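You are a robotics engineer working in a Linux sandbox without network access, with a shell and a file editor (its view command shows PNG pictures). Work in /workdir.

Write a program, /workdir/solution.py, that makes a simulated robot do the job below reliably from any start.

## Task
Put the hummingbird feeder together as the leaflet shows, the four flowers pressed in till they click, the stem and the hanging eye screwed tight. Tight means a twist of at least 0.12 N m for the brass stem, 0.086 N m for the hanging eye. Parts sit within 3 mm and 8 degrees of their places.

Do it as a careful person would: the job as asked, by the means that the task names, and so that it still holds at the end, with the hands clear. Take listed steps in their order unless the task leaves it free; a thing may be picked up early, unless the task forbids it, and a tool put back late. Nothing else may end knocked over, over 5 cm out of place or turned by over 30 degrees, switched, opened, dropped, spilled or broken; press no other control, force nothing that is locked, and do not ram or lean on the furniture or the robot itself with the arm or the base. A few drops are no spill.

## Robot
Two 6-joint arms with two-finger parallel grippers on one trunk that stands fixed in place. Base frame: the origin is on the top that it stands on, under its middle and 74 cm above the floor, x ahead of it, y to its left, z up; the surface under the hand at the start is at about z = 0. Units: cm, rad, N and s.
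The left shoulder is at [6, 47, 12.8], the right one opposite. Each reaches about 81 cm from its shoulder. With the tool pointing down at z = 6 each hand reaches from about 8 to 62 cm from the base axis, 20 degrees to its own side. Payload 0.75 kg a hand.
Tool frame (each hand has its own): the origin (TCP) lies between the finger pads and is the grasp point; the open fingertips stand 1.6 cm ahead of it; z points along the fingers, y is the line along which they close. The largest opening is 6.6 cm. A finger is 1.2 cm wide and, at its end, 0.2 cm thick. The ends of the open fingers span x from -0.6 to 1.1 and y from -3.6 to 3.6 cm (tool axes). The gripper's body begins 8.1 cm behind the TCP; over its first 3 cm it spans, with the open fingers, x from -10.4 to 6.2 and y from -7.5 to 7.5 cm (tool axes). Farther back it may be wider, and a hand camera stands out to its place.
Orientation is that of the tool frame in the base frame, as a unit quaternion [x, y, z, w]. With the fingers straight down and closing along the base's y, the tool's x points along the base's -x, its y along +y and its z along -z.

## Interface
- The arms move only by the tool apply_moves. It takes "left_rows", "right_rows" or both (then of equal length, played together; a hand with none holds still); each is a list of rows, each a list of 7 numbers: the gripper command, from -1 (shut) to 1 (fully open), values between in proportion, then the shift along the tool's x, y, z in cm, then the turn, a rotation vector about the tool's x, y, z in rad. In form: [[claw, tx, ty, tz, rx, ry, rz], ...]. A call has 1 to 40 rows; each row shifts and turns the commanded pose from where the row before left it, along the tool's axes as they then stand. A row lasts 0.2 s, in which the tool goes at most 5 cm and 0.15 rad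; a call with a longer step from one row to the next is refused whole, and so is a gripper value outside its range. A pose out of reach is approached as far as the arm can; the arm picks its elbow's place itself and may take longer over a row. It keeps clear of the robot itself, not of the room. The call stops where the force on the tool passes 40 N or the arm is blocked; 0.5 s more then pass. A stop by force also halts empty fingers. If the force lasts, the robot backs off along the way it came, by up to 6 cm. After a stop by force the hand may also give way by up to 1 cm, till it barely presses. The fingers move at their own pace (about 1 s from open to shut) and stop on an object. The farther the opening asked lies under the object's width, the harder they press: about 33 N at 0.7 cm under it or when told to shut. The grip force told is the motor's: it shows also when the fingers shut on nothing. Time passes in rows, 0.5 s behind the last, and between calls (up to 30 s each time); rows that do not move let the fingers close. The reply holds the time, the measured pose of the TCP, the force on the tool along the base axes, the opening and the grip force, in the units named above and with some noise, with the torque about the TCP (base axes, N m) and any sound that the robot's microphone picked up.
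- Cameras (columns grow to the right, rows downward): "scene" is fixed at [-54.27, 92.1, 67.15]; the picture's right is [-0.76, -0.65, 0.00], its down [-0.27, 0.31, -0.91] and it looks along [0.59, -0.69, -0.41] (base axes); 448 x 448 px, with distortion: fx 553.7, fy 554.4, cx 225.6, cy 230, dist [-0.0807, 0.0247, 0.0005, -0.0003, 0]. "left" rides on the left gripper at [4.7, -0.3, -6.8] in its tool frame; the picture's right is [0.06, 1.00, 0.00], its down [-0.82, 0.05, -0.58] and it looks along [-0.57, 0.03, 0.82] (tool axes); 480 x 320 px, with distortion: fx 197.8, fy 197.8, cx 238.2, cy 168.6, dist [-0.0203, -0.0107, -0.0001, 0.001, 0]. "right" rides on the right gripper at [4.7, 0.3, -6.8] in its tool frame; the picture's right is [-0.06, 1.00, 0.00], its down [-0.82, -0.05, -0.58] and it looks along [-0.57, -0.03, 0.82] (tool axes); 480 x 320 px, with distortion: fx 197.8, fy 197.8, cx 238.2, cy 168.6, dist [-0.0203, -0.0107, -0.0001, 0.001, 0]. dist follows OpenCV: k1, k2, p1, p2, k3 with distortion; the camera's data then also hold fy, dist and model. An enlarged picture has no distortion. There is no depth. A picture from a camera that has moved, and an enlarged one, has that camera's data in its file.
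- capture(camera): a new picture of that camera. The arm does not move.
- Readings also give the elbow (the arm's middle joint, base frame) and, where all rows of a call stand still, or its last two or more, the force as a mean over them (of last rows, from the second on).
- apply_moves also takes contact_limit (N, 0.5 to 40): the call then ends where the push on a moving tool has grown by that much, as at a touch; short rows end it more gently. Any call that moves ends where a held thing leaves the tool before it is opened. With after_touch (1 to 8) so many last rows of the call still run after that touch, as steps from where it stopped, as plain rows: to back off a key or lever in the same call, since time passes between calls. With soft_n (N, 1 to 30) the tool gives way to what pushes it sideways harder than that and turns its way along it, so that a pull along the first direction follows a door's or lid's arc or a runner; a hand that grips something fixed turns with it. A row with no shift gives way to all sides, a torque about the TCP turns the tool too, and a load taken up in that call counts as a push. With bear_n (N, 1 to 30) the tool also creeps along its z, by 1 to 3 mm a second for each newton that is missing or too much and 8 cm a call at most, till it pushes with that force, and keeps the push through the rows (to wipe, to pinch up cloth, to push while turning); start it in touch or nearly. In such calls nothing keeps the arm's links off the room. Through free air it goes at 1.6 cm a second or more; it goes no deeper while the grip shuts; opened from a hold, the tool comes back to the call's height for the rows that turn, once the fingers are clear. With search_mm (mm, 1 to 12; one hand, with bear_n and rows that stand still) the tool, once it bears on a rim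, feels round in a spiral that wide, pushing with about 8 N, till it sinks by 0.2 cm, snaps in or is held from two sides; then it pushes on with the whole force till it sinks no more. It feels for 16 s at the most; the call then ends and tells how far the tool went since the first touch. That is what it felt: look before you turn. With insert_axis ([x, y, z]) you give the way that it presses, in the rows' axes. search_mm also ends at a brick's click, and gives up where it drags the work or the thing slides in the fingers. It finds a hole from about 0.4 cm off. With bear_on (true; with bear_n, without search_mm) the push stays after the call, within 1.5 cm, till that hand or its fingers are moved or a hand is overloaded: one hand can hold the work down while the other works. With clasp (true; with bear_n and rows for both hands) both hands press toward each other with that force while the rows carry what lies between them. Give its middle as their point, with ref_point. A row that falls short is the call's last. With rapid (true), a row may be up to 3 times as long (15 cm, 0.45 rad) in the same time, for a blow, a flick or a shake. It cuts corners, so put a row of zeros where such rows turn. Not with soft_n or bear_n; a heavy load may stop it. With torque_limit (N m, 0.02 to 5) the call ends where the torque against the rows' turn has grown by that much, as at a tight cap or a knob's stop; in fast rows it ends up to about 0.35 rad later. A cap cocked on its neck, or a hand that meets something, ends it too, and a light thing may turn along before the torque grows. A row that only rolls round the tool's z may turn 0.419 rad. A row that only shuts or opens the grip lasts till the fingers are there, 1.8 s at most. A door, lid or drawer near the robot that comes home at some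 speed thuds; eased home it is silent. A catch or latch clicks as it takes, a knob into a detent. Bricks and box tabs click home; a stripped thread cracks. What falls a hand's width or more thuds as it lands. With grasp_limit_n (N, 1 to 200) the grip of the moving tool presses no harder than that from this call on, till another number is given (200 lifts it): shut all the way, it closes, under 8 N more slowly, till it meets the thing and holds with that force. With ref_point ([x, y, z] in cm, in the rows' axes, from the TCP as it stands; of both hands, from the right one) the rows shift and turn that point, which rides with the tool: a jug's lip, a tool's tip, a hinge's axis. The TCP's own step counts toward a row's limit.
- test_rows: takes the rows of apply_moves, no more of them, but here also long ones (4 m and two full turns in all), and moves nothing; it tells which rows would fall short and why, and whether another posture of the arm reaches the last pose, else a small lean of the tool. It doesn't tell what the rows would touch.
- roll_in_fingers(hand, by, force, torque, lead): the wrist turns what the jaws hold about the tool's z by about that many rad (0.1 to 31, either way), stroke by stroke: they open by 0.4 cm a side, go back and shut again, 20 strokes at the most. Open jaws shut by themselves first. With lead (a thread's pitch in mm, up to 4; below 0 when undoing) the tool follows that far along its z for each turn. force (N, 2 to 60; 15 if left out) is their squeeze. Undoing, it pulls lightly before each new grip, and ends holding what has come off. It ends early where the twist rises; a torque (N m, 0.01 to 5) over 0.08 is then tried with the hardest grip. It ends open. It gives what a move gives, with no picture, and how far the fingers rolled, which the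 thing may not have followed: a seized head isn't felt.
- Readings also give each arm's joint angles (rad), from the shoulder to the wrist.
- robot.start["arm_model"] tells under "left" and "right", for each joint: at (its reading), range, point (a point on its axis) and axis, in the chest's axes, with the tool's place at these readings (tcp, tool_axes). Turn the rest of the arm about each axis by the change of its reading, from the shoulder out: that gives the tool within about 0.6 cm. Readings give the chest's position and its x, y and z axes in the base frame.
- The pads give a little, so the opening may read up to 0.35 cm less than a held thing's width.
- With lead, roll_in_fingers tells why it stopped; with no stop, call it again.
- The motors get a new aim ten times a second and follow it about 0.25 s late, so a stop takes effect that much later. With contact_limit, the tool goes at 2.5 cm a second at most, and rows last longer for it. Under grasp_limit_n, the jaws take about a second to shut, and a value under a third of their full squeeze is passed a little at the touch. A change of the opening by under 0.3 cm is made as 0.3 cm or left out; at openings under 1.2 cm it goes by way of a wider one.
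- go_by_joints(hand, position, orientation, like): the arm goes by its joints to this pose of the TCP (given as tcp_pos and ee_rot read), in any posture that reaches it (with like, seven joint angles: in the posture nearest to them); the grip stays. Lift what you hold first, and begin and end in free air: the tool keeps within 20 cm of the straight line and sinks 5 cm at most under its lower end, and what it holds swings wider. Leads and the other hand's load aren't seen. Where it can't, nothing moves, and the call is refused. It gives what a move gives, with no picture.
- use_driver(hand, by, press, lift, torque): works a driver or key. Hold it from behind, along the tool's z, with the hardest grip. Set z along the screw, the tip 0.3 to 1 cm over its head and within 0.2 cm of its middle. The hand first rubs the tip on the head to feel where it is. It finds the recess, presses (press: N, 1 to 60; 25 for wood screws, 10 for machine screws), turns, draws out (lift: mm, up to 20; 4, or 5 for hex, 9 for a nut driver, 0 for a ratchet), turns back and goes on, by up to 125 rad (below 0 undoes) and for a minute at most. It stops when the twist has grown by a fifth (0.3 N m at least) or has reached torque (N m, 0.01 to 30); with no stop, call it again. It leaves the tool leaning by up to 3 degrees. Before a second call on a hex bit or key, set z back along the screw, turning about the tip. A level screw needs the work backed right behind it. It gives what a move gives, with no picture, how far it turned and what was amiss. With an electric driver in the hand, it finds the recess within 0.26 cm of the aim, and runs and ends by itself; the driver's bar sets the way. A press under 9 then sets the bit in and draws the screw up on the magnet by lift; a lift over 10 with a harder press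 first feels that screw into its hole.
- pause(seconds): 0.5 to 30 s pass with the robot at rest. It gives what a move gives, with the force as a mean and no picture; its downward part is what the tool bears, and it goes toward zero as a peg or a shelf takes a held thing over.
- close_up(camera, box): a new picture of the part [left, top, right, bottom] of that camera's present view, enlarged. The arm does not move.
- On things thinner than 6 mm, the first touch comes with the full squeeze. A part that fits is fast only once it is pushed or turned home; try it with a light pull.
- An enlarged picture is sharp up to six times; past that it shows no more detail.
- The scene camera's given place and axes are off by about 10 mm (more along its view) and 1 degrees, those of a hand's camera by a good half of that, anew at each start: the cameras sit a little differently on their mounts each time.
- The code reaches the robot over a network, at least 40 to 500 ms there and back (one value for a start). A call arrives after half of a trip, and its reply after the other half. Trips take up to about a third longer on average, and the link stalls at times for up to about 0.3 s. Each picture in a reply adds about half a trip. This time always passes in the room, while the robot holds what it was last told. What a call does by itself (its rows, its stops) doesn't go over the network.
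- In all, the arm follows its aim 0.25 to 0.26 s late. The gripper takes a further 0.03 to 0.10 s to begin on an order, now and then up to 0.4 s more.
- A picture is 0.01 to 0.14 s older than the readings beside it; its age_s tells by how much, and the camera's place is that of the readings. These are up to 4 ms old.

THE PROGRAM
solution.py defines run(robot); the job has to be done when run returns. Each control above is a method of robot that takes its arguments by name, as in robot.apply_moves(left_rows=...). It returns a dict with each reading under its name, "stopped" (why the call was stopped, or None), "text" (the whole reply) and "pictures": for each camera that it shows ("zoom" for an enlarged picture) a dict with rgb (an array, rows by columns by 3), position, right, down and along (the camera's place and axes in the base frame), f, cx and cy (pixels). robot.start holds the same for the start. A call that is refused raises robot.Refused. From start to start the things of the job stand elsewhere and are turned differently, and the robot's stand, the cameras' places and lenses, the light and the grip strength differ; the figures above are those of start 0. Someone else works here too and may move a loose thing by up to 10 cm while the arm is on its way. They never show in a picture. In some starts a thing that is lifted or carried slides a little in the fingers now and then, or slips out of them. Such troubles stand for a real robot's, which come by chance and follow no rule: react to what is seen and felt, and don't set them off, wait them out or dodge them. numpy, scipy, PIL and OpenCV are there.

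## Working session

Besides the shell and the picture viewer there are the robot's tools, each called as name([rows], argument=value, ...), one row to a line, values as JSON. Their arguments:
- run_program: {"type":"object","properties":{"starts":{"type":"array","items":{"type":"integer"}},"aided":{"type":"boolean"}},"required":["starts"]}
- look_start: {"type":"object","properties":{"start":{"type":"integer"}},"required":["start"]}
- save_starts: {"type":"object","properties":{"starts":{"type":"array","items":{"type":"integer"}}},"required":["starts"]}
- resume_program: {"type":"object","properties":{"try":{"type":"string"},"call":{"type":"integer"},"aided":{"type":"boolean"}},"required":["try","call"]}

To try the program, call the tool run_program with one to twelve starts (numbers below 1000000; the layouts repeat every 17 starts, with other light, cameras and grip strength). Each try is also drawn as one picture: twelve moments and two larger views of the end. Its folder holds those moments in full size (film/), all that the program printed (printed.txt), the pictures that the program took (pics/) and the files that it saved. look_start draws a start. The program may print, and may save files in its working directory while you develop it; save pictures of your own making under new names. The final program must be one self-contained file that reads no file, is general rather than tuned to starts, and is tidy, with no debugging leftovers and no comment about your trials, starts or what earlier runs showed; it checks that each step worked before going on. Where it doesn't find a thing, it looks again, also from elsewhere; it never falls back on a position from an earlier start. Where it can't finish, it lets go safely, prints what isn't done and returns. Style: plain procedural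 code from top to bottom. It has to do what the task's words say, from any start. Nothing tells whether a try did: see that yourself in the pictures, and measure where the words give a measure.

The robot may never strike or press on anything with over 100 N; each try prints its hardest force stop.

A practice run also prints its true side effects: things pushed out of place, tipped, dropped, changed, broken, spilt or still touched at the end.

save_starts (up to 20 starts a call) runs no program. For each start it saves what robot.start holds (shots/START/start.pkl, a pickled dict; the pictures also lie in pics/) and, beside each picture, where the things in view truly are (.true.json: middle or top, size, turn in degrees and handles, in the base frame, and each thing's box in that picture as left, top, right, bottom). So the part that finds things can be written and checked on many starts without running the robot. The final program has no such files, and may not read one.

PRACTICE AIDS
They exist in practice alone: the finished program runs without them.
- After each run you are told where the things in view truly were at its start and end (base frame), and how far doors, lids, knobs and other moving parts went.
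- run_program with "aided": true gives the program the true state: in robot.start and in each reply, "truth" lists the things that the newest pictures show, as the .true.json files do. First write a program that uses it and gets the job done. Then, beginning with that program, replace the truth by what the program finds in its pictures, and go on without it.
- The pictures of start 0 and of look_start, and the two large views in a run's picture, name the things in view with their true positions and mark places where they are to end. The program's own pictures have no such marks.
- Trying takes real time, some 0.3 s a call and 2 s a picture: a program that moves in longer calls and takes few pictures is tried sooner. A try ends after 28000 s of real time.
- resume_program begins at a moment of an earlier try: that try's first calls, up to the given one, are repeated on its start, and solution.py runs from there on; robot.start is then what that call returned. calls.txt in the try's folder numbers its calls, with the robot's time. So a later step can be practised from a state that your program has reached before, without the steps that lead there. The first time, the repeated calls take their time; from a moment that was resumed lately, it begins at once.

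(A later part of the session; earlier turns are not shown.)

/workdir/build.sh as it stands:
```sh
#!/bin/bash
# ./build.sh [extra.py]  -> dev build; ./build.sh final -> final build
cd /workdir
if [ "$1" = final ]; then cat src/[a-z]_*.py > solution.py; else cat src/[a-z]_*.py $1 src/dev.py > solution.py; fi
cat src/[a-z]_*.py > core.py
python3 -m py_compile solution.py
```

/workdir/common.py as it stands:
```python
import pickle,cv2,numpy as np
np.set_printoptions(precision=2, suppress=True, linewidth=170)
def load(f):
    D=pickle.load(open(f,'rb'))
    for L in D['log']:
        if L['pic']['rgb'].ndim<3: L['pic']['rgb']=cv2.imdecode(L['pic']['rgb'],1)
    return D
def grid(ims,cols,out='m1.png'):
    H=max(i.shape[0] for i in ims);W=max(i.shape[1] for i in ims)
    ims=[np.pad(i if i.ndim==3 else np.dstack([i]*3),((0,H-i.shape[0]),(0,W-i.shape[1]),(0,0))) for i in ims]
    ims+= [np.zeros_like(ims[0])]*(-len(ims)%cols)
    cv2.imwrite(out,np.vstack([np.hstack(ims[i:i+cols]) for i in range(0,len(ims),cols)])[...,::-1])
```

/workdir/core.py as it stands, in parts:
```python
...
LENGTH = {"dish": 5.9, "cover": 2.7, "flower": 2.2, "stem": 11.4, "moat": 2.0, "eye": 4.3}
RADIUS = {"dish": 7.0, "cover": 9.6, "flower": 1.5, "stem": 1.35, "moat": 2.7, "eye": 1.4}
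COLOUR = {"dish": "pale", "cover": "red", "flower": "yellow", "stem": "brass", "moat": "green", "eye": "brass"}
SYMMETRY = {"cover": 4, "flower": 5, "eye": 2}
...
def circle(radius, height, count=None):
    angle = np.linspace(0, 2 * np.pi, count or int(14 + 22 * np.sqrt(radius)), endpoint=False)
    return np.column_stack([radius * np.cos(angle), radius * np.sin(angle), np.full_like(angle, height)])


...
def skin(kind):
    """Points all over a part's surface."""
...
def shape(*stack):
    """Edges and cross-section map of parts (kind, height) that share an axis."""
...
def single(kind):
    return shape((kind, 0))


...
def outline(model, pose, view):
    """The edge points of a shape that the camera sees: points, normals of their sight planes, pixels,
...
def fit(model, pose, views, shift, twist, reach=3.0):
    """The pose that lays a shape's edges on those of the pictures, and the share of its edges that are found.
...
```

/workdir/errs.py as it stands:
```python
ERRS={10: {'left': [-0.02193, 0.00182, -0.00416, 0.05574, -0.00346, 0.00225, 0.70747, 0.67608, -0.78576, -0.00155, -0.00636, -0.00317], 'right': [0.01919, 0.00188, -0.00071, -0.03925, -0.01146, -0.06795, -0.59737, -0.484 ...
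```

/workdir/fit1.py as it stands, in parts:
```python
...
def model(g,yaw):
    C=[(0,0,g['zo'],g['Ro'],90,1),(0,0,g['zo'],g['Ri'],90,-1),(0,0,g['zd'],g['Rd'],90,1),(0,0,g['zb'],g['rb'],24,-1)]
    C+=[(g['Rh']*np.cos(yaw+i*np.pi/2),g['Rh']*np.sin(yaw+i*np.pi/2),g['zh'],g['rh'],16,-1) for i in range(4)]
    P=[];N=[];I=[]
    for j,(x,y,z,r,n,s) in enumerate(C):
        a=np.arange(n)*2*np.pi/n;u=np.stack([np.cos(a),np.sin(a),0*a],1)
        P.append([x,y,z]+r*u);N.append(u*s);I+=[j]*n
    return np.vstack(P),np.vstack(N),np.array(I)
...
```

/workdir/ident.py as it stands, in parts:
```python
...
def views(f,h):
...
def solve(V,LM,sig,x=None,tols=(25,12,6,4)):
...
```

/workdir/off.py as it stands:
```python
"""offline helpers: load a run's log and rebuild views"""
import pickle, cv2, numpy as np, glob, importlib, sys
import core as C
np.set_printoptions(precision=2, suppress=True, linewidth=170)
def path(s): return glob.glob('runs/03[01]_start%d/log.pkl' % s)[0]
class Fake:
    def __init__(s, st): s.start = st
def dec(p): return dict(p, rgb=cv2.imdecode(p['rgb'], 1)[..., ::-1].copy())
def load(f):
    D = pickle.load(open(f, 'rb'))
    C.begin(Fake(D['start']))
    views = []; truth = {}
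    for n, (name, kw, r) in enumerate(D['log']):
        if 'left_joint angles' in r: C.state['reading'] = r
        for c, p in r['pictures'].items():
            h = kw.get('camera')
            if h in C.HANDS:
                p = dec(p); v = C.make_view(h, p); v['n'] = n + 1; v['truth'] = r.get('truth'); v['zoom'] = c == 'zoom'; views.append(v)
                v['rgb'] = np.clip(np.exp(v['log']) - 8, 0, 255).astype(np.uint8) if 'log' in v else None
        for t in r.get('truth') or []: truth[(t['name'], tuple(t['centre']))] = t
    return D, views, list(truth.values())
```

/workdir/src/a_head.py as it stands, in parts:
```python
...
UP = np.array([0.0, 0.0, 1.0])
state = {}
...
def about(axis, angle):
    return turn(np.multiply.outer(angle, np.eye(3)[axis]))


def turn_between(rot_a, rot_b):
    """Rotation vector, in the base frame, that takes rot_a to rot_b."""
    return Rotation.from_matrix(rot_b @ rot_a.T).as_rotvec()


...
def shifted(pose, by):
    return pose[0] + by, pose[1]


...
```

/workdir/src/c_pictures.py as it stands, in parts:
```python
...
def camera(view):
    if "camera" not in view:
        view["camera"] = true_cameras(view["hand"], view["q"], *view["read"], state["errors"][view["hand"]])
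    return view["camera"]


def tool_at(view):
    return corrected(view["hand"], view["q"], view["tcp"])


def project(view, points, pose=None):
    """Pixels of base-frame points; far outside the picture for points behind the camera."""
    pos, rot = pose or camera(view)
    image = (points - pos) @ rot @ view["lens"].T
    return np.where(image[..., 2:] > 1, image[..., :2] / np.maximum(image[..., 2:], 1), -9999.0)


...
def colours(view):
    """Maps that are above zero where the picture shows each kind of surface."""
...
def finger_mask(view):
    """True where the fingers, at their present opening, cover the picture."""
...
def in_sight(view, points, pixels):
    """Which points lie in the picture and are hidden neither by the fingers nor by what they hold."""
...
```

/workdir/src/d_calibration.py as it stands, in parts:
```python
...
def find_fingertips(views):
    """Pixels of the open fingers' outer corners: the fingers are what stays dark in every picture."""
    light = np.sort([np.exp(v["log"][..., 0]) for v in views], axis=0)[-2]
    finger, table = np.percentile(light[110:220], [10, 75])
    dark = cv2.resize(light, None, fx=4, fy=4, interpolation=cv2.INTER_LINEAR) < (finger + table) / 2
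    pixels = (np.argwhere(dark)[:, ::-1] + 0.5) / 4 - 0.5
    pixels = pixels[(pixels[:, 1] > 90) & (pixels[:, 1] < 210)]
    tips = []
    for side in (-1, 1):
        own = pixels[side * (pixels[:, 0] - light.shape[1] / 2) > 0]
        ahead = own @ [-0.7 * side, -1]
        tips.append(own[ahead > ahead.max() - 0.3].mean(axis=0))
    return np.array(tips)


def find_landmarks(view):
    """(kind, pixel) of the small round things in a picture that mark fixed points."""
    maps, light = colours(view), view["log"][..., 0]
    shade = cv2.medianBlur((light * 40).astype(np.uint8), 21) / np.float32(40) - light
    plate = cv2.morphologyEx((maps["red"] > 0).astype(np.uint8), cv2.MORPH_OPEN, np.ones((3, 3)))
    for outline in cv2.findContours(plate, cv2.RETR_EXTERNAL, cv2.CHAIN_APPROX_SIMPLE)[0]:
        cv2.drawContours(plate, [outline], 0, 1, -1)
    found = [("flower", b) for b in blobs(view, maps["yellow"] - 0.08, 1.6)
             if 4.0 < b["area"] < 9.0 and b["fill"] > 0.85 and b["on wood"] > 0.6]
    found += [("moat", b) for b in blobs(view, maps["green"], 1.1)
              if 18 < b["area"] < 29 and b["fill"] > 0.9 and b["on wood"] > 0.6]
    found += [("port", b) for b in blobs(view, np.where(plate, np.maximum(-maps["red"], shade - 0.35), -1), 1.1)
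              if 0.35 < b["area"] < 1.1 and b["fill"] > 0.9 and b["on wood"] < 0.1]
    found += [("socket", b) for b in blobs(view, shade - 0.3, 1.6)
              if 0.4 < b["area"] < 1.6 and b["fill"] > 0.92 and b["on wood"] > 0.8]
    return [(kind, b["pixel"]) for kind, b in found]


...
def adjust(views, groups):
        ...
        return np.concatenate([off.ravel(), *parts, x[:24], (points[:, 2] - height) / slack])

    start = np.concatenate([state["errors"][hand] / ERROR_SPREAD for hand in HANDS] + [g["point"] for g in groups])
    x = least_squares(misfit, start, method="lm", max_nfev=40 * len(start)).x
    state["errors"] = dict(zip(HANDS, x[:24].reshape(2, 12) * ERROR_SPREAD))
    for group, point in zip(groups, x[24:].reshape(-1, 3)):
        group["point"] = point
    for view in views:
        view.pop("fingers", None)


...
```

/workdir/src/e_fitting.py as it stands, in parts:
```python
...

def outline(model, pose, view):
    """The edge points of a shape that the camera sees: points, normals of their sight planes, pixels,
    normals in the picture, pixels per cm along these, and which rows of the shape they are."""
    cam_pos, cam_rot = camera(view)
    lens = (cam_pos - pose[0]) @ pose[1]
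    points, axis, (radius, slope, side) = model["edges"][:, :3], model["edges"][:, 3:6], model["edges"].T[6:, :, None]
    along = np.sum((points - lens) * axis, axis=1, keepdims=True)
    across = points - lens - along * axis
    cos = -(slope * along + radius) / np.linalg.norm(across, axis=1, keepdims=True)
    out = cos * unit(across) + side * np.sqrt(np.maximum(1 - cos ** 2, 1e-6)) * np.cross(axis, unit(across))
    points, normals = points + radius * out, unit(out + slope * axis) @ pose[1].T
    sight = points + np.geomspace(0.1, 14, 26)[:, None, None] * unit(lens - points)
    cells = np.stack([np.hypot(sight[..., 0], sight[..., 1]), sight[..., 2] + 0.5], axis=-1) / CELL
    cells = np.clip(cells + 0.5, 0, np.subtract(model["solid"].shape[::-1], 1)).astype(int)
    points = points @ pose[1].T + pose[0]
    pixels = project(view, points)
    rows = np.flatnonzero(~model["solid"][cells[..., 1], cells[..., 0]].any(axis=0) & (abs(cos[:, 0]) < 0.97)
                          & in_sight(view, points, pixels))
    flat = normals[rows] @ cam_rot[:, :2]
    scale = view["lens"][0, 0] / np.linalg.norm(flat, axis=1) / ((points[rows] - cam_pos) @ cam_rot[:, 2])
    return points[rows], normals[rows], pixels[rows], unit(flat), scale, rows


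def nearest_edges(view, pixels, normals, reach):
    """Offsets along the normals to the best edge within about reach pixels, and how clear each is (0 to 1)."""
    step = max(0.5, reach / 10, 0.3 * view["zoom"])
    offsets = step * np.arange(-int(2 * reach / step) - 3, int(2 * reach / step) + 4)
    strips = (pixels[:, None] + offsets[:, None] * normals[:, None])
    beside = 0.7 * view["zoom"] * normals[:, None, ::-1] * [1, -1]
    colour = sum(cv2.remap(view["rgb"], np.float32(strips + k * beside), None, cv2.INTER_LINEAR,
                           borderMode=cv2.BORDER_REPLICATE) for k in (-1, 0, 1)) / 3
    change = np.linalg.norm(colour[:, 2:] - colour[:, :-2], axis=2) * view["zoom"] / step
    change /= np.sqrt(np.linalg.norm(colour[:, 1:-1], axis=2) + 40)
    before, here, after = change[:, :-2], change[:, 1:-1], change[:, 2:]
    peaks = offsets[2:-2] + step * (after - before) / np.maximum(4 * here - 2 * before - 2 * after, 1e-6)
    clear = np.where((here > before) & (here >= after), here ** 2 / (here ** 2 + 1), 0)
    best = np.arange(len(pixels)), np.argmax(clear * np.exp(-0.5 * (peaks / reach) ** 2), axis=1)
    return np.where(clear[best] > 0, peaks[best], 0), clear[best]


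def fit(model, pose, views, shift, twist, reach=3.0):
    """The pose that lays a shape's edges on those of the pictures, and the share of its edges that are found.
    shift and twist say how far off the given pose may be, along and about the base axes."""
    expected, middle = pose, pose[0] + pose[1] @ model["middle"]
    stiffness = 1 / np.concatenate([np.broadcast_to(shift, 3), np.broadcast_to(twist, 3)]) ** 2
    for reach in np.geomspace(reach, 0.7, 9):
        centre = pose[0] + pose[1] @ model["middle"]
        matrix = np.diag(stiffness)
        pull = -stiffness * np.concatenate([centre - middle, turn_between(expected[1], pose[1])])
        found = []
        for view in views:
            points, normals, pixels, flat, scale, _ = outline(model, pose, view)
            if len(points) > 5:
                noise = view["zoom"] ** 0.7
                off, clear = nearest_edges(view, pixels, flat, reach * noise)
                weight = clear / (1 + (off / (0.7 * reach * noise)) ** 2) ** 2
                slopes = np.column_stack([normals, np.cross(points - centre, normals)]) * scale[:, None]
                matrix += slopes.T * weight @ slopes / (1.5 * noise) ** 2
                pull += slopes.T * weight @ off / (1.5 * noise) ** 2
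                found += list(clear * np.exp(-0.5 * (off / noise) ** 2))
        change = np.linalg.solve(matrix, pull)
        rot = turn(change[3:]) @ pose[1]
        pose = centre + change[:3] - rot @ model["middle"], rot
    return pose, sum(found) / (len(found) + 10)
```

```bash
cd /workdir && rm .gitignore; mv src/d_calibration.py src/f_calibration.py; python3 - <<'E'
import re
p='/workdir/src/f_calibration.py'; s=open(p).read()
s=s.replace('np.exp(v["log"][..., 0])','v["rgb"][..., 0]').replace('view["log"][..., 0]','np.log(view["rgb"][..., 0] + 8)').replace('''        view.pop("fingers", None)''','''        view.pop("fingers", None)
        view.pop("camera", None)''')
open(p,'w').write(s)
p='/workdir/off.py'; s=open(p).read()
s=re.sub(r"\n +v\['rgb'\] = np.clip.*","",s).replace("; v['zoom'] = c == 'zoom'","")
s=s.replace("    views = []; truth = {}","    views = []; truth = {}; last = None").replace("v['truth'] = r.get('truth');","v['truth'] = r.get('truth'); v['next'] = next((q['truth'] for _, _, q in D['log'][n + 1:n + 2] if q.get('truth')), []);")
s+='''
def tpose(t, kind):
    """true pose from a truth record (upright or simple cases)"""
    c = np.array(t['centre'], float); R = C.about(2, np.radians(t['yaw'])) @ C.about(0, np.radians(t['tilt']))
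    return c - R @ (C.UP * C.LENGTH[kind] / 2), R
def draw(v, items, size=300, pad=1.25, col=(0, 255, 255), text=''):
    """crop round the shapes with outlines drawn"""
    P = [C.outline(m, p, v)[2] for m, p in items]; A = np.vstack(P)
    if len(A) < 3: return np.zeros((size, size, 3), np.uint8)
    c = (A.min(0) + A.max(0)) / 2; r = max(np.ptp(A, axis=0).max() / 2 * pad, 8); k = size / 2 / r
    M = np.array([[k, 0, size / 2 - k * c[0]], [0, k, size / 2 - k * c[1]]])
    im = cv2.warpAffine(np.clip(v['rgb'], 0, 255).astype(np.uint8), M, (size, size), flags=cv2.INTER_CUBIC)
    im = (255 * (im / 255.) ** 0.75).astype(np.uint8)
    for Q, cl in zip(P, [col, (255, 0, 255), (0, 255, 0), (255, 255, 255)] * 5):
        for x, y in Q @ M[:, :2].T + M[:, 2]: cv2.circle(im, (int(x * 8), int(y * 8)), 6, cl, -1, cv2.LINE_AA, 3)
    cv2.putText(im, text, (2, 11), 0, 0.38, (255, 255, 255), 1, cv2.LINE_AA)
    return im
'''
open(p,'w').write(s)
E
./build.sh; cat > v1.py <<'E'
from off import *
from common import grid
from errs import ERRS
import time
def close_views():
    V={}
    for r in ('010','011','012','022','023','025','026'):
        D,W,T=load('runs/%s_start8/log.pkl'%r)
        for v in W: V['%s_%d'%(r,v['n'])]=v
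    C.state.update(pickle.load(open('cal.pkl','rb'))[8]); C.state['errors']={h:np.array(e) for h,e in ERRS[8].items()}
    return V
def truths(v,kind):
    return [t for t in (v['truth'] or [])+v['next'] if kind in t['name']]
if __name__=='__main__':
    V=close_views()
    for k,v in V.items():
        p,R=C.tool_at(v)
        print(k,v['hand'],'z%.1f'%v['zoom'],p,v['opening'],{(t['name'].split()[-1][:4],tuple(t['centre']),t['tilt']) for t in (v['truth'] or [])+v['next'] if np.hypot(*(t['centre'][:2]-p[:2]))<4})
E
python3 v1.py
```

```text
010_10 right z1.7 [22.5   2.57  8.55] 4.0 {('dish', (22.5, 2.6, 3.0), 0)}
010_17 right z1.7 [22.5   2.62  3.9 ] 1.73 {('dish', (22.5, 2.6, 3.0), 0)}
010_20 right z1.7 [22.41  2.34  5.18] 1.73 {('dish', (22.4, 2.3, 4.3), 2), ('dish', (22.4, 2.3, 4.2), 2)}
010_30 right z1.7 [16.98 -0.91 11.89] 4.03 {('dish', (17.0, -1.0, 3.0), 0)}
010_42 left z1.7 [26.49 31.29  5.92] 5.5 {('cove', (26.5, 31.3, 1.4), 0)}
010_54 left z1.7 [26.54 31.37  2.99] 3.45 {('cove', (26.6, 31.4, 1.4), 0)}
010_57 left z1.7 [26.37 31.47 11.86] 3.45 {('cove', (26.5, 31.5, 10.2), 0)}
010_68 left z1.7 [17.05 -1.07  9.81] 3.45 {('cove', (17.2, -0.8, 8.1), 0), ('dish', (17.0, -1.0, 3.0), 0)}
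010_74 left z1.7 [17.01 -0.85  7.71] 3.45 {('dish', (17.0, -1.0, 3.0), 0), ('cove', (17.1, -0.6, 6.0), 1)}
010_80 left z1.7 [16.86 -0.83  6.75] 3.45 {('cove', (17.0, -0.6, 5.1), 1), ('dish', (17.0, -0.9, 3.0), 0)}
010_86 left z1.7 [16.94 -0.97  5.7 ] 3.45 {('dish', (17.1, -0.8, 3.0), 0), ('cove', (17.1, -0.7, 4.0), 0)}
010_92 left z1.7 [16.94 -1.    5.26] 3.45 {('cove', (17.1, -0.8, 3.6), 0), ('cove', (17.1, -0.7, 3.6), 0), ('dish', (17.2, -0.8, 3.0), 0)}
010_95 left z1.7 [16.99 -1.06  5.11] 3.45 {('dish', (17.1, -0.8, 3.0), 0), ('cove', (17.1, -0.9, 3.5), 0)}
010_99 left z1.7 [16.88 -0.65 11.44] 5.55 {('dish', (17.1, -0.8, 3.0), 0), ('cove', (17.1, -0.9, 3.5), 0)}
011_12 right z1.7 [39.04 -9.77  5.69] 4.42 {('flow', (39.1, -9.7, 1.1), 0)}
011_24 right z1.7 [39.17 -9.6   2.82] 2.7 {('flow', (39.1, -9.5, 1.2), 9)}
011_27 right z1.7 [39.42 -9.29 17.6 ] 2.7 {('flow', (39.3, -9.1, 16.0), 9)}
011_36 right z1.7 [20.68 -3.9   6.91] 2.7 {('flow', (20.7, -4.1, 5.2), 9)}
011_50 right z1.7 [20.83 -3.58  4.95] 2.6 {('flow', (20.9, -3.7, 3.4), 2)}
011_54 right z1.7 [20.65 -3.77 15.05] 4.4 {('flow', (20.7, -3.7, 3.4), 0)}
011_66 right z1.7 [ 37.7  -15.55   6.01] 4.4 {('flow', (37.7, -15.6, 1.1), 0)}
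011_78 right z1.7 [ 37.63 -15.61   2.68] 2.67 {('flow', (37.8, -15.4, 1.1), 5)}
011_81 right z1.7 [ 37.64 -15.47  17.13] 2.67 {('flow', (37.8, -15.2, 15.6), 6)}
011_86 right z1.7 [20.23  3.    6.54] 2.67 {('flow', (20.3, 3.1, 5.0), 4)}
011_89 right z1.7 [20.55  3.    5.02] 2.55 {('cove', (18.0, 0.1, 3.5), 0), ('dish', (18.0, 0.0, 3.0), 0), ('flow', (20.9, 3.4, 4.0), 42)}
011_93 right z1.7 [20.44  2.96 17.02] 4.35 {('cove', (18.3, -0.2, 3.5), 0), ('dish', (18.2, -0.1, 3.0), 0), ('flow', (21.1, 3.1, 3.9), 41)}
012_5 right z1.7 [ 29.33 -16.49  17.05] 3.6 {('stem', (29.3, -16.5, 7.3), 0)}
012_13 right z1.3 [ 29.29 -16.5    8.52] 3.6 {('stem', (29.3, -16.5, 7.3), 0)}
012_16 right z1.3 [ 29.3  -16.5    8.54] 1.3 {('stem', (29.3, -16.5, 7.3), 0)}
012_19 right z1.3 [ 29.43 -16.25  16.87] 1.3 {('stem', (29.4, -16.2, 15.7), 2), ('stem', (29.4, -16.3, 15.7), 2)}
012_30 right z2.1 [17.04 -0.66 15.89] 1.3 {('stem', (17.3, -0.8, 14.6), 1), ('cove', (17.0, -0.7, 3.5), 0), ('dish', (17.1, -0.7, 3.0), 0)}
012_40 right z2.1 [17.09 -0.64 13.53] 1.3 {('cove', (17.0, -0.7, 3.5), 0), ('dish', (17.1, -0.7, 3.0), 0), ('stem', (17.3, -0.8, 12.2), 1)}
012_49 right z2.1 [17.08 -0.36 12.39] 1.3 {('stem', (17.3, -0.5, 11.1), 0), ('cove', (17.4, -0.5, 3.4), 0), ('dish', (17.3, -0.5, 2.9), 0)}
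012_52 right z2.1 [17.35 -0.33 12.3 ] 1.32 {('stem', (17.3, -0.5, 11.1), 0), ('cove', (17.4, -0.5, 3.4), 0), ('dish', (17.3, -0.5, 2.9), 0)}
012_55 right z2.1 [17.52 -0.52 12.25] 1.32 {('cove', (17.4, -0.4, 3.4), 0), ('stem', (17.3, -0.5, 11.1), 0), ('dish', (17.3, -0.5, 2.9), 0)}
012_58 right z2.1 [17.41 -0.65 12.21] 1.32 {('stem', (17.3, -0.4, 11.0), 0), ('dish', (17.3, -0.4, 2.9), 0), ('stem', (17.3, -0.3, 11.0), 0), ('cove', (17.3, -0.3, 3.4), 0)}
012_61 right z2.1 [17.43 -0.64 12.3 ] 1.35 {('cove', (17.6, -0.2, 3.5), 0), ('dish', (17.5, -0.3, 3.0), 0), ('stem', (17.5, -0.3, 11.0), 0)}
022_20 left z1.0 [19.14  7.48  4.92] 0.0 set()
022_23 right z1.0 [17.08 -0.68  8.98] 4.6 {('stem', (16.8, 1.7, 10.5), 0), ('flow', (18.1, -2.9, 3.4), 0), ('cove', (16.8, 1.7, 3.5), 0), ('dish', (16.8, 1.7, 3.0), 0)}
022_27 right z1.0 [16.74  1.65  7.09] 4.6 {('dish', (16.7, 1.6, 3.0), 0), ('stem', (16.8, 1.7, 10.5), 0), ('cove', (16.8, 1.6, 3.5), 0), ('dish', (16.8, 1.6, 3.0), 0)}
022_30 right z1.0 [16.78  1.59  7.05] 2.7 {('dish', (16.7, 1.7, 2.9), 0), ('dish', (16.7, 1.6, 3.0), 0), ('cove', (16.8, 1.7, 3.4), 0), ('stem', (16.7, 1.7, 10.5), 0), ('stem', (16.8, 1.7, 10.5), 0), ('cove', (16.8, 1.6, 3.5), 0)}
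022_47 right z1.0 [16.25  1.46  6.85] 2.55 {('cove', (16.3, 1.3, 3.5), 0), ('cove', (16.3, 1.3, 3.4), 0), ('stem', (16.3, 1.4, 10.5), 0), ('dish', (16.3, 1.3, 3.0), 0)}
023_4 right z1.0 [ 16.49 -23.2    7.27] 4.55 {('eye', (16.4, -23.4, 0.7), 104)}
023_5 right z1.6 [ 16.49 -23.2    7.27] 4.55 {('eye', (16.4, -23.4, 0.7), 104)}
023_19 left z1.0 [42.8  10.3   4.87] 6.6 {('moat', (42.6, 10.6, 1.0), 0)}
023_26 left z1.0 [42.85 10.37  2.38] 6.6 {('moat', (42.6, 10.6, 1.0), 0)}
023_30 left z1.0 [42.96 10.33 20.03] 5.33 {('moat', (42.7, 10.6, 18.6), 0)}
023_39 left z1.0 [17.46 -3.37 19.03] 5.33 {('flow', (17.3, -3.3, 3.4), 0), ('flow', (16.8, -0.5, 3.4), 0), ('moat', (17.4, -2.9, 17.6), 0)}
023_54 left z1.0 [16.37  1.09 18.94] 5.33 {('flow', (16.7, -0.4, 3.4), 0), ('moat', (15.9, 3.8, 17.9), 1), ('cove', (15.6, 4.2, 3.5), 0), ('stem', (15.5, 4.2, 10.5), 0), ('dish', (15.5, 4.2, 3.0), 0), ('moat', (16.4, 1.6, 17.5), 0)}
023_101 left z1.0 [15.73  3.37 15.3 ] 5.25 {('cove', (15.7, 4.1, 3.4), 0), ('dish', (15.7, 4.1, 3.0), 0), ('moat', (15.7, 4.1, 14.3), 0), ('cove', (15.7, 4.1, 3.5), 0), ('dish', (15.7, 4.1, 2.9), 0), ('stem', (15.7, 4.1, 10.5), 0)}
023_105 left z1.0 [15.72  3.39 20.12] 6.6 {('cove', (15.7, 4.1, 3.5), 0), ('stem', (15.7, 4.1, 10.5), 0), ('dish', (15.7, 4.1, 3.0), 0), ('moat', (15.7, 4.1, 14.3), 0)}
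025_8 right z1.0 [ 15.98 -22.96   4.77] 3.95 {('eye', (16.4, -23.4, 0.7), 104)}
025_16 right z1.0 [ 15.45 -24.2   17.49] 1.85 {('eye', (16.3, -23.7, 16.4), 104)}
025_21 right z1.0 [ 40.37 -32.52   3.75] 1.85 {('eye', (40.5, -31.4, 2.6), 103), ('eye', (40.4, -31.5, 2.2), 103)}
025_33 right z1.0 [ 40.57 -31.88   4.15] 3.95 {('eye', (39.8, -31.8, 0.7), 104)}
025_39 right z1.0 [ 39.96 -32.39   1.59] 3.95 {('eye', (39.8, -31.8, 0.7), 104), ('eye', (40.2, -31.6, 0.7), 104)}
025_42 right z1.0 [ 39.79 -32.55   7.55] 1.88 {('eye', (40.0, -31.7, 6.8), 104)}
025_51 right z1.0 [ 40.82 -33.38   3.28] 1.88 {('eye', (40.9, -32.2, 3.8), 16), ('eye', (40.9, -32.2, 3.7), 16)}
025_64 right z1.0 [ 40.45 -33.38   1.75] 1.88 {('eye', (40.6, -32.2, 2.3), 14)}
025_68 right z1.0 [ 39.69 -33.73   1.75] 4.12 {('eye', (40.7, -32.6, 2.2), 0)}
026_7 right z1.0 [ 41.5  -32.15   4.34] 3.98 {('eye', (40.7, -32.6, 2.2), 0)}
026_14 right z1.7 [ 40.65 -32.3   19.39] 1.88 {('eye', (40.3, -32.3, 19.7), 1)}
026_21 right z1.0 [15.4   4.08 18.72] 1.88 {('dish', (15.7, 4.1, 3.0), 0), ('moat', (15.7, 4.1, 14.3), 0), ('cove', (15.7, 4.1, 3.5), 0), ('eye', (16.1, 4.0, 18.6), 0), ('eye', (16.2, 4.1, 18.9), 0), ('stem', (15.7, 4.1, 10.5), 0)}
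026_24 right z1.0 [15.15  4.08 18.64] 1.88 {('dish', (15.7, 4.1, 3.0), 0), ('moat', (15.7, 4.1, 14.3), 0), ('cove', (15.7, 4.1, 3.5), 0), ('eye', (16.0, 4.1, 18.8), 0), ('stem', (15.7, 4.1, 10.5), 0)}
026_42 right z1.0 [15.03  3.94 19.79] 1.88 {('dish', (15.7, 4.1, 3.0), 0), ('moat', (15.7, 4.1, 14.3), 0), ('eye', (16.2, 4.0, 20.0), 11), ('cove', (15.7, 4.1, 3.5), 0), ('eye', (16.1, 4.0, 20.2), 11), ('stem', (15.7, 4.1, 10.5), 0)}
026_67 right z1.0 [14.61  4.15 17.67] 4.05 {('cove', (15.4, 4.2, 3.5), 0), ('moat', (15.4, 4.3, 14.3), 0), ('stem', (15.4, 4.1, 10.5), 0), ('dish', (15.4, 4.2, 3.0), 0), ('stem', (15.4, 4.2, 10.5), 0), ('cove', (15.5, 4.0, 3.5), 0), ('eye', (15.4, 4.2, 18.0), 0), ('eye', (15.4, 4.1, 18.1), 0), ('dish', (15.4, 4.0, 3.0), 0), ('moat', (15.4, 4.1, 14.3), 0)}
026_76 right z1.0 [13.53  4.03 17.82] 4.05 {('eye', (14.3, 4.0, 18.0), 0), ('cove', (14.2, 4.0, 3.5), 0), ('moat', (14.3, 4.0, 14.3), 0), ('cove', (14.2, 4.1, 3.5), 0), ('dish', (14.3, 4.0, 3.0), 0), ('eye', (14.3, 3.9, 18.1), 0), ('moat', (14.3, 3.9, 14.3), 0), ('stem', (14.3, 4.0, 10.5), 0)}
026_86 right z1.0 [13.06  3.79 18.08] 4.0 {('cove', (13.8, 3.9, 3.5), 0), ('moat', (13.8, 3.8, 14.3), 0), ('stem', (13.8, 3.8, 10.5), 0), ('eye', (13.8, 3.8, 18.0), 0), ('dish', (13.8, 3.8, 3.0), 0)}
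```

```bash
cd /workdir && cat > v2.py <<'E'
from v1 import *
V=close_views()
CASES=[('010_10','dish'),('010_17','dish'),('010_30','dish'),('010_42','cover'),('010_57','cover'),('010_99','cover'),
('011_12','flower'),('011_66','flower'),('011_81','flower'),('012_5','stem'),('012_19','stem'),('012_40','stem'),
('023_19','moat'),('023_30','moat'),('023_105','moat'),('023_5','eye'),('025_42','eye'),('026_14','eye')]
ims=[]
for k,kind in CASES:
    v=V[k]; p=C.tool_at(v)[0]
    t=min(truths(v,kind),key=lambda t:np.hypot(*(t['centre'][:2]-p[:2])))
    g=tpose(t,kind); m=C.single(kind); t0=time.time()
    best=None
    for a in (np.arange(6)*np.radians(12) if kind=='flower' else [0]):
        f,q=C.fit(m,(g[0],g[1]@C.about(2,a)),[v],0.3,[0.06,0.06,0.15])
        if best is None or q>best[1]: best=f,q,a
    f,q,a=best
    d=f[0]+f[1]@m['middle']-t['centre']
    print(k,kind,len(m['edges']),'%.2fs q %.2f'%(time.time()-t0,q),d,np.degrees(C.turn_between(g[1],f[1])))
    ims.append(draw(v,[(m,f)],size=440,pad=1.1,text=k))
grid(ims[:12],4); grid(ims[12:],3,'m2.png')
E
python3 v2.py
```

```text
010_10 dish 468 0.02s q 0.51 [-0.05  0.01  0.09] [ 0.95 -1.65  0.  ]
010_17 dish 468 0.02s q 0.20 [-0.02 -0.01  0.05] [-0.28 -0.46 -0.  ]
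010_30 dish 468 0.02s q 0.65 [-0.09  0.08  0.23] [ 1.17 -0.66  0.  ]
010_42 cover 1015 0.03s q 0.76 [-0.17  0.11 -0.03] [-0.29 -0.5  -0.02]
010_57 cover 1015 0.02s q 0.37 [-0.02  0.02 -0.08] [-0.29  0.53 -0.44]
010_99 cover 1015 0.03s q 0.75 [-0.11 -0.02 -0.05] [-0.66 -0.74  0.43]
011_12 flower 324 0.09s q 0.38 [ 0.05 -0.05 -0.14] [ 0.96  0.71 50.21]
011_66 flower 324 0.09s q 0.42 [ 0.02  0.01 -0.06] [-0.23  1.38 -1.6 ]
011_81 flower 324 0.09s q 0.32 [ 0.02 -0.04  0.06] [-4.39  2.09 48.23]
012_5 stem 322 0.02s q 0.72 [-0.16  0.    0.09] [-0.7   0.45  0.  ]
012_19 stem 322 0.01s q 0.48 [-0.06 -0.08 -0.03] [-1.69  0.77  0.36]
012_40 stem 322 0.01s q 0.41 [-0.06  0.04  0.03] [-0.63  0.89 -0.08]
023_19 moat 347 0.02s q 0.33 [ 0.08 -0.02 -0.27] [1.52 0.77 0.02]
023_30 moat 347 0.02s q 0.70 [-0.1   0.16  0.04] [-0.18 -0.17  0.  ]
023_105 moat 347 0.02s q 0.77 [-0.12 -0.   -0.03] [-1.11 -1.29 -0.  ]
023_5 eye 216 0.01s q 0.39 [-0.05 -0.02 -0.04] [ 0.89 -1.16 -1.47]
025_42 eye 216 0.01s q 0.54 [ 0.01 -0.06  0.14] [0.78 0.52 3.1 ]
026_14 eye 216 0.01s q 0.40 [-0.05 -0.01  0.05] [ 2.1   0.48 -0.29]
```

View /workdir/m1.png

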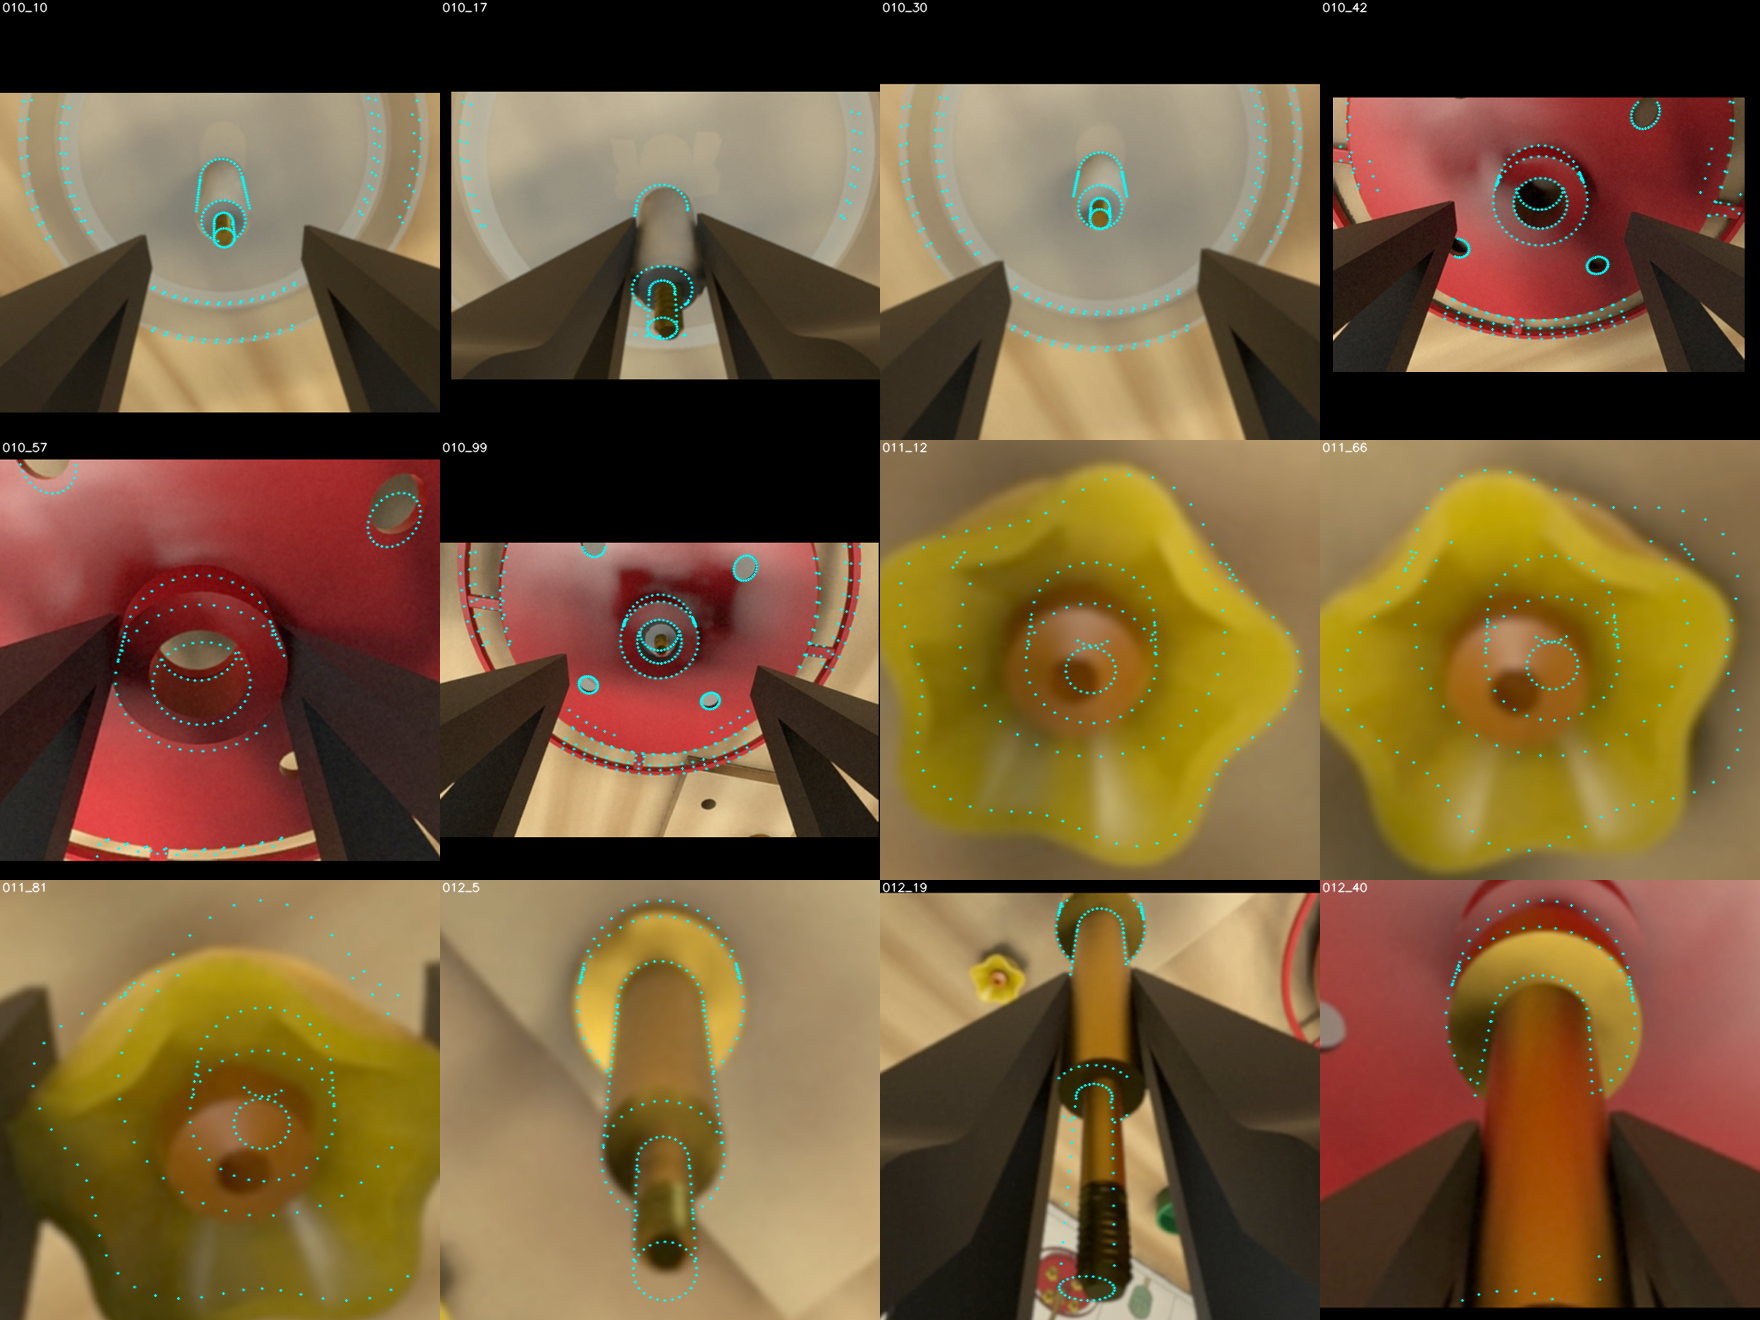

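View /workdir/m2.png

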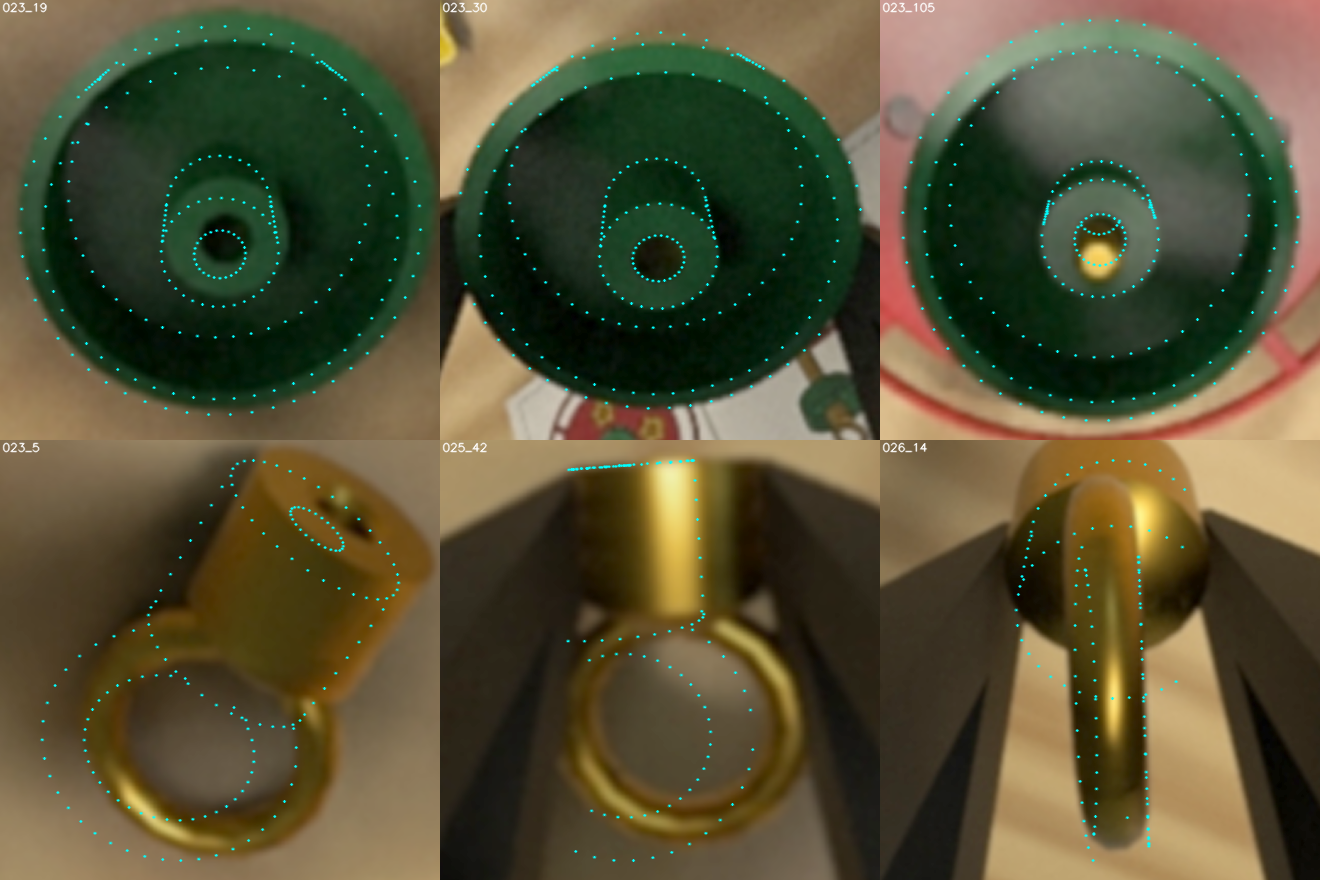

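```bash
cd /workdir && python3 - <<'E'
p='/workdir/src/e_fitting.py'; s=open(p).read()
s=s.replace('''def outline(model, pose, view):
    """The edge points of a shape that the camera sees: points, normals of their sight planes, pixels,
    normals in the picture, pixels per cm along these, and which rows of the shape they are."""''','''def outline(model, pose, view, anywhere=False):
    """The edge points of a shape that the camera sees: points, normals of their sight planes, pixels,
    normals in the picture, pixels per cm along these, and which rows of the shape they are."""''')
s=s.replace("& in_sight(view, points, pixels))","& (pixels[:, 0] > -999 if anywhere else in_sight(view, points, pixels)))")
s=s.replace("centre = pose[0] + pose[1] @ model[\"middle\"]","centre = middle_of(model, pose)").replace("expected, middle = pose, pose[0] + pose[1] @ model[\"middle\"]","expected, middle = pose, middle_of(model, pose)")
s=s.replace('''def nearest_edges(''','''def middle_of(model, pose):
    return pose[0] + pose[1] @ model["middle"]


def nearest_edges(''')
s+='''

def clues(view, colour, step):
    """A coarse map, in cells of step pixels, of the edges' direction (doubled), the colour's match and what is in sight."""
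    small = [cv2.resize(np.float32(image), None, fx=1 / step, fy=1 / step, interpolation=cv2.INTER_AREA)
             for image in (view["rgb"], colours(view)[colour], finger_mask(view) | view.get("covered", False))]
    level = np.sqrt(np.linalg.norm(small[0], axis=2, keepdims=True) + 40)
    slope = (cv2.Sobel(small[0], -1, 1, 0) + 1j * cv2.Sobel(small[0], -1, 0, 1)) / level / 4
    doubled = (slope ** 2).sum(axis=2) / ((abs(slope) ** 2).sum(axis=2) + 2)
    field = np.dstack([doubled.real, doubled.imag, np.tanh(small[1] / 0.1), np.ones_like(small[1])]) * (small[2] < 0.3)[..., None]
    return np.pad(cv2.GaussianBlur(np.float32(field), (0, 0), 0.6), ((1, 1), (1, 1), (0, 0)))


def search(model, poses, view, within, level=UP):
    """Slide each pose, by up to within cm across the level, to where it suits the picture best.
    Returns (score, pose), the best first."""
    kind, height = model["stack"][0]
    cam_pos, cam_rot = camera(view)
    per_cm = view["lens"][0, 0] / max((middle_of(model, poses[0]) - cam_pos) @ cam_rot[:, 2], 3)
    step = max(1.0, per_cm * max(0.07 * np.sqrt(RADIUS[kind]), within / 20))
    field = clues(view, COLOUR[kind], step)
    span = int(within * per_cm / step)
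    offsets = np.argwhere(np.hypot(*np.ogrid[-span:span + 1, -span:span + 1]) <= span) - span

    def under(cells):
        x, y = np.moveaxis(np.clip(cells + offsets[:, None] + 1, 0, np.subtract(field.shape[1::-1], 1)), -1, 0)
        return field[y, x]

    found = []
    for pose in poses:
        pixels, flat = outline(model, pose, view, anywhere=True)[2:4]
        some = slice(None, None, len(pixels) // 200 + 1)
        doubled, edges = (flat[some] @ [1, 1j]) ** 2, under(((pixels[some] + 0.5) // step).astype(int))
        score = (edges[..., 0] @ doubled.real + edges[..., 1] @ doubled.imag) / (edges[..., 3].sum(axis=1) + 0.15 * len(doubled) + 1)
        cells = (project(view, (skin(kind) + height * UP) @ pose[1].T + pose[0]) + 0.5) // step
        cells = np.unique(cells @ [1, 1j])
        area = under(np.column_stack([cells.real, cells.imag]).astype(int)[::len(cells) // 150 + 1])
        score += 0.4 * area[..., 2].sum(axis=1) / (area[..., 3].sum(axis=1) + 0.15 * area.shape[1])
        middle = middle_of(model, pose)
        ray = cam_rot @ np.linalg.solve(view["lens"], np.append(project(view, middle) + step * offsets[score.argmax()], 1))
        found.append((score.max(), shifted(pose, cam_pos + ray * ((middle - cam_pos) @ level) / (ray @ level) - middle)))
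    return sorted(found, key=lambda each: -each[0])


def locate(model, poses, views, within, shift, twist, level=UP):
    """The best fit near any of these poses, and its score."""
    found = search(model, poses, views[0], within, level)
    if within > 1:
        found = search(model, [pose for _, pose in found[:6]], views[0], within / 3, level)
    fits = [fit(model, pose, views, shift, twist) for _, pose in found[:3]]
    return max(fits, key=lambda each: each[1])


def spun(pose, kind, step):
    """A pose with all the turns about the part's axis that look different."""
    span = 2 * np.pi / SYMMETRY[kind] if kind in SYMMETRY else step
    return [(pose[0], pose[1] @ about(2, angle)) for angle in np.arange(0, span - 1e-6, step)]
'''
open(p,'w').write(s)
p='/workdir/v2.py'; s=open(p).read()
a=s.index('    best=None'); b=s.index('    d=f[0]')
s=s[:a]+"    f,q=C.locate(m,C.spun(g,kind,0.2) if kind=='flower' else [g],[v],1.0,0.3,[0.06,0.06,0.15])\n"+s[b:]
open(p,'w').write(s)
E
./build.sh; python3 v2.py
```

```text
010_10 dish 468 0.03s q 0.51 [-0.05  0.01  0.09] [ 0.95 -1.65  0.  ]
010_17 dish 468 0.03s q 0.57 [-0.13  0.09  0.02] [ 0.56 -0.48  0.  ]
010_30 dish 468 0.03s q 0.65 [-0.09  0.08  0.24] [ 1.25 -0.69 -0.  ]
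010_42 cover 1015 0.04s q 0.78 [-0.18  0.11 -0.05] [-0.1  -0.11  0.04]
010_57 cover 1015 0.03s q 0.74 [-0.26  0.12  0.  ] [-0.13 -0.5   0.09]
010_99 cover 1015 0.04s q 0.74 [-0.12 -0.02 -0.06] [-0.92  0.29  0.21]
011_12 flower 324 0.08s q 0.62 [-0.04 -0.18  0.35] [-0.75 -2.2  53.62]
011_66 flower 324 0.08s q 0.67 [-0.09 -0.21  0.37] [-1.81 -0.61 53.48]
011_81 flower 324 0.08s q 0.48 [ 0.28 -0.39  0.07] [-6.08  0.95 50.13]
012_5 stem 322 0.03s q 0.76 [-0.21 -0.05  0.  ] [ 0.04 -0.28 -0.  ]
012_19 stem 322 0.03s q 0.50 [-0.12 -0.15  0.03] [-1.09  0.2   0.24]
012_40 stem 322 0.02s q 0.80 [-0.21 -0.07  0.22] [ 0.88 -0.18 -0.01]
023_19 moat 347 0.03s q 0.76 [-0.09  0.23 -0.02] [-0.59 -0.26 -0.  ]
023_30 moat 347 0.03s q 0.70 [-0.1   0.17  0.04] [-0.03 -0.16  0.  ]
023_105 moat 347 0.03s q 0.77 [-0.12 -0.   -0.03] [-1.11 -1.25 -0.  ]
023_5 eye 216 0.03s q 0.64 [-0.45  0.06 -0.16] [-0.27  0.56  1.74]
025_42 eye 216 0.03s q 0.59 [-0.7  -0.45 -0.21] [0.54 0.62 3.39]
026_14 eye 216 0.02s q 0.59 [-0.45 -0.3   0.2 ] [ 1.14 -0.73  0.02]
```

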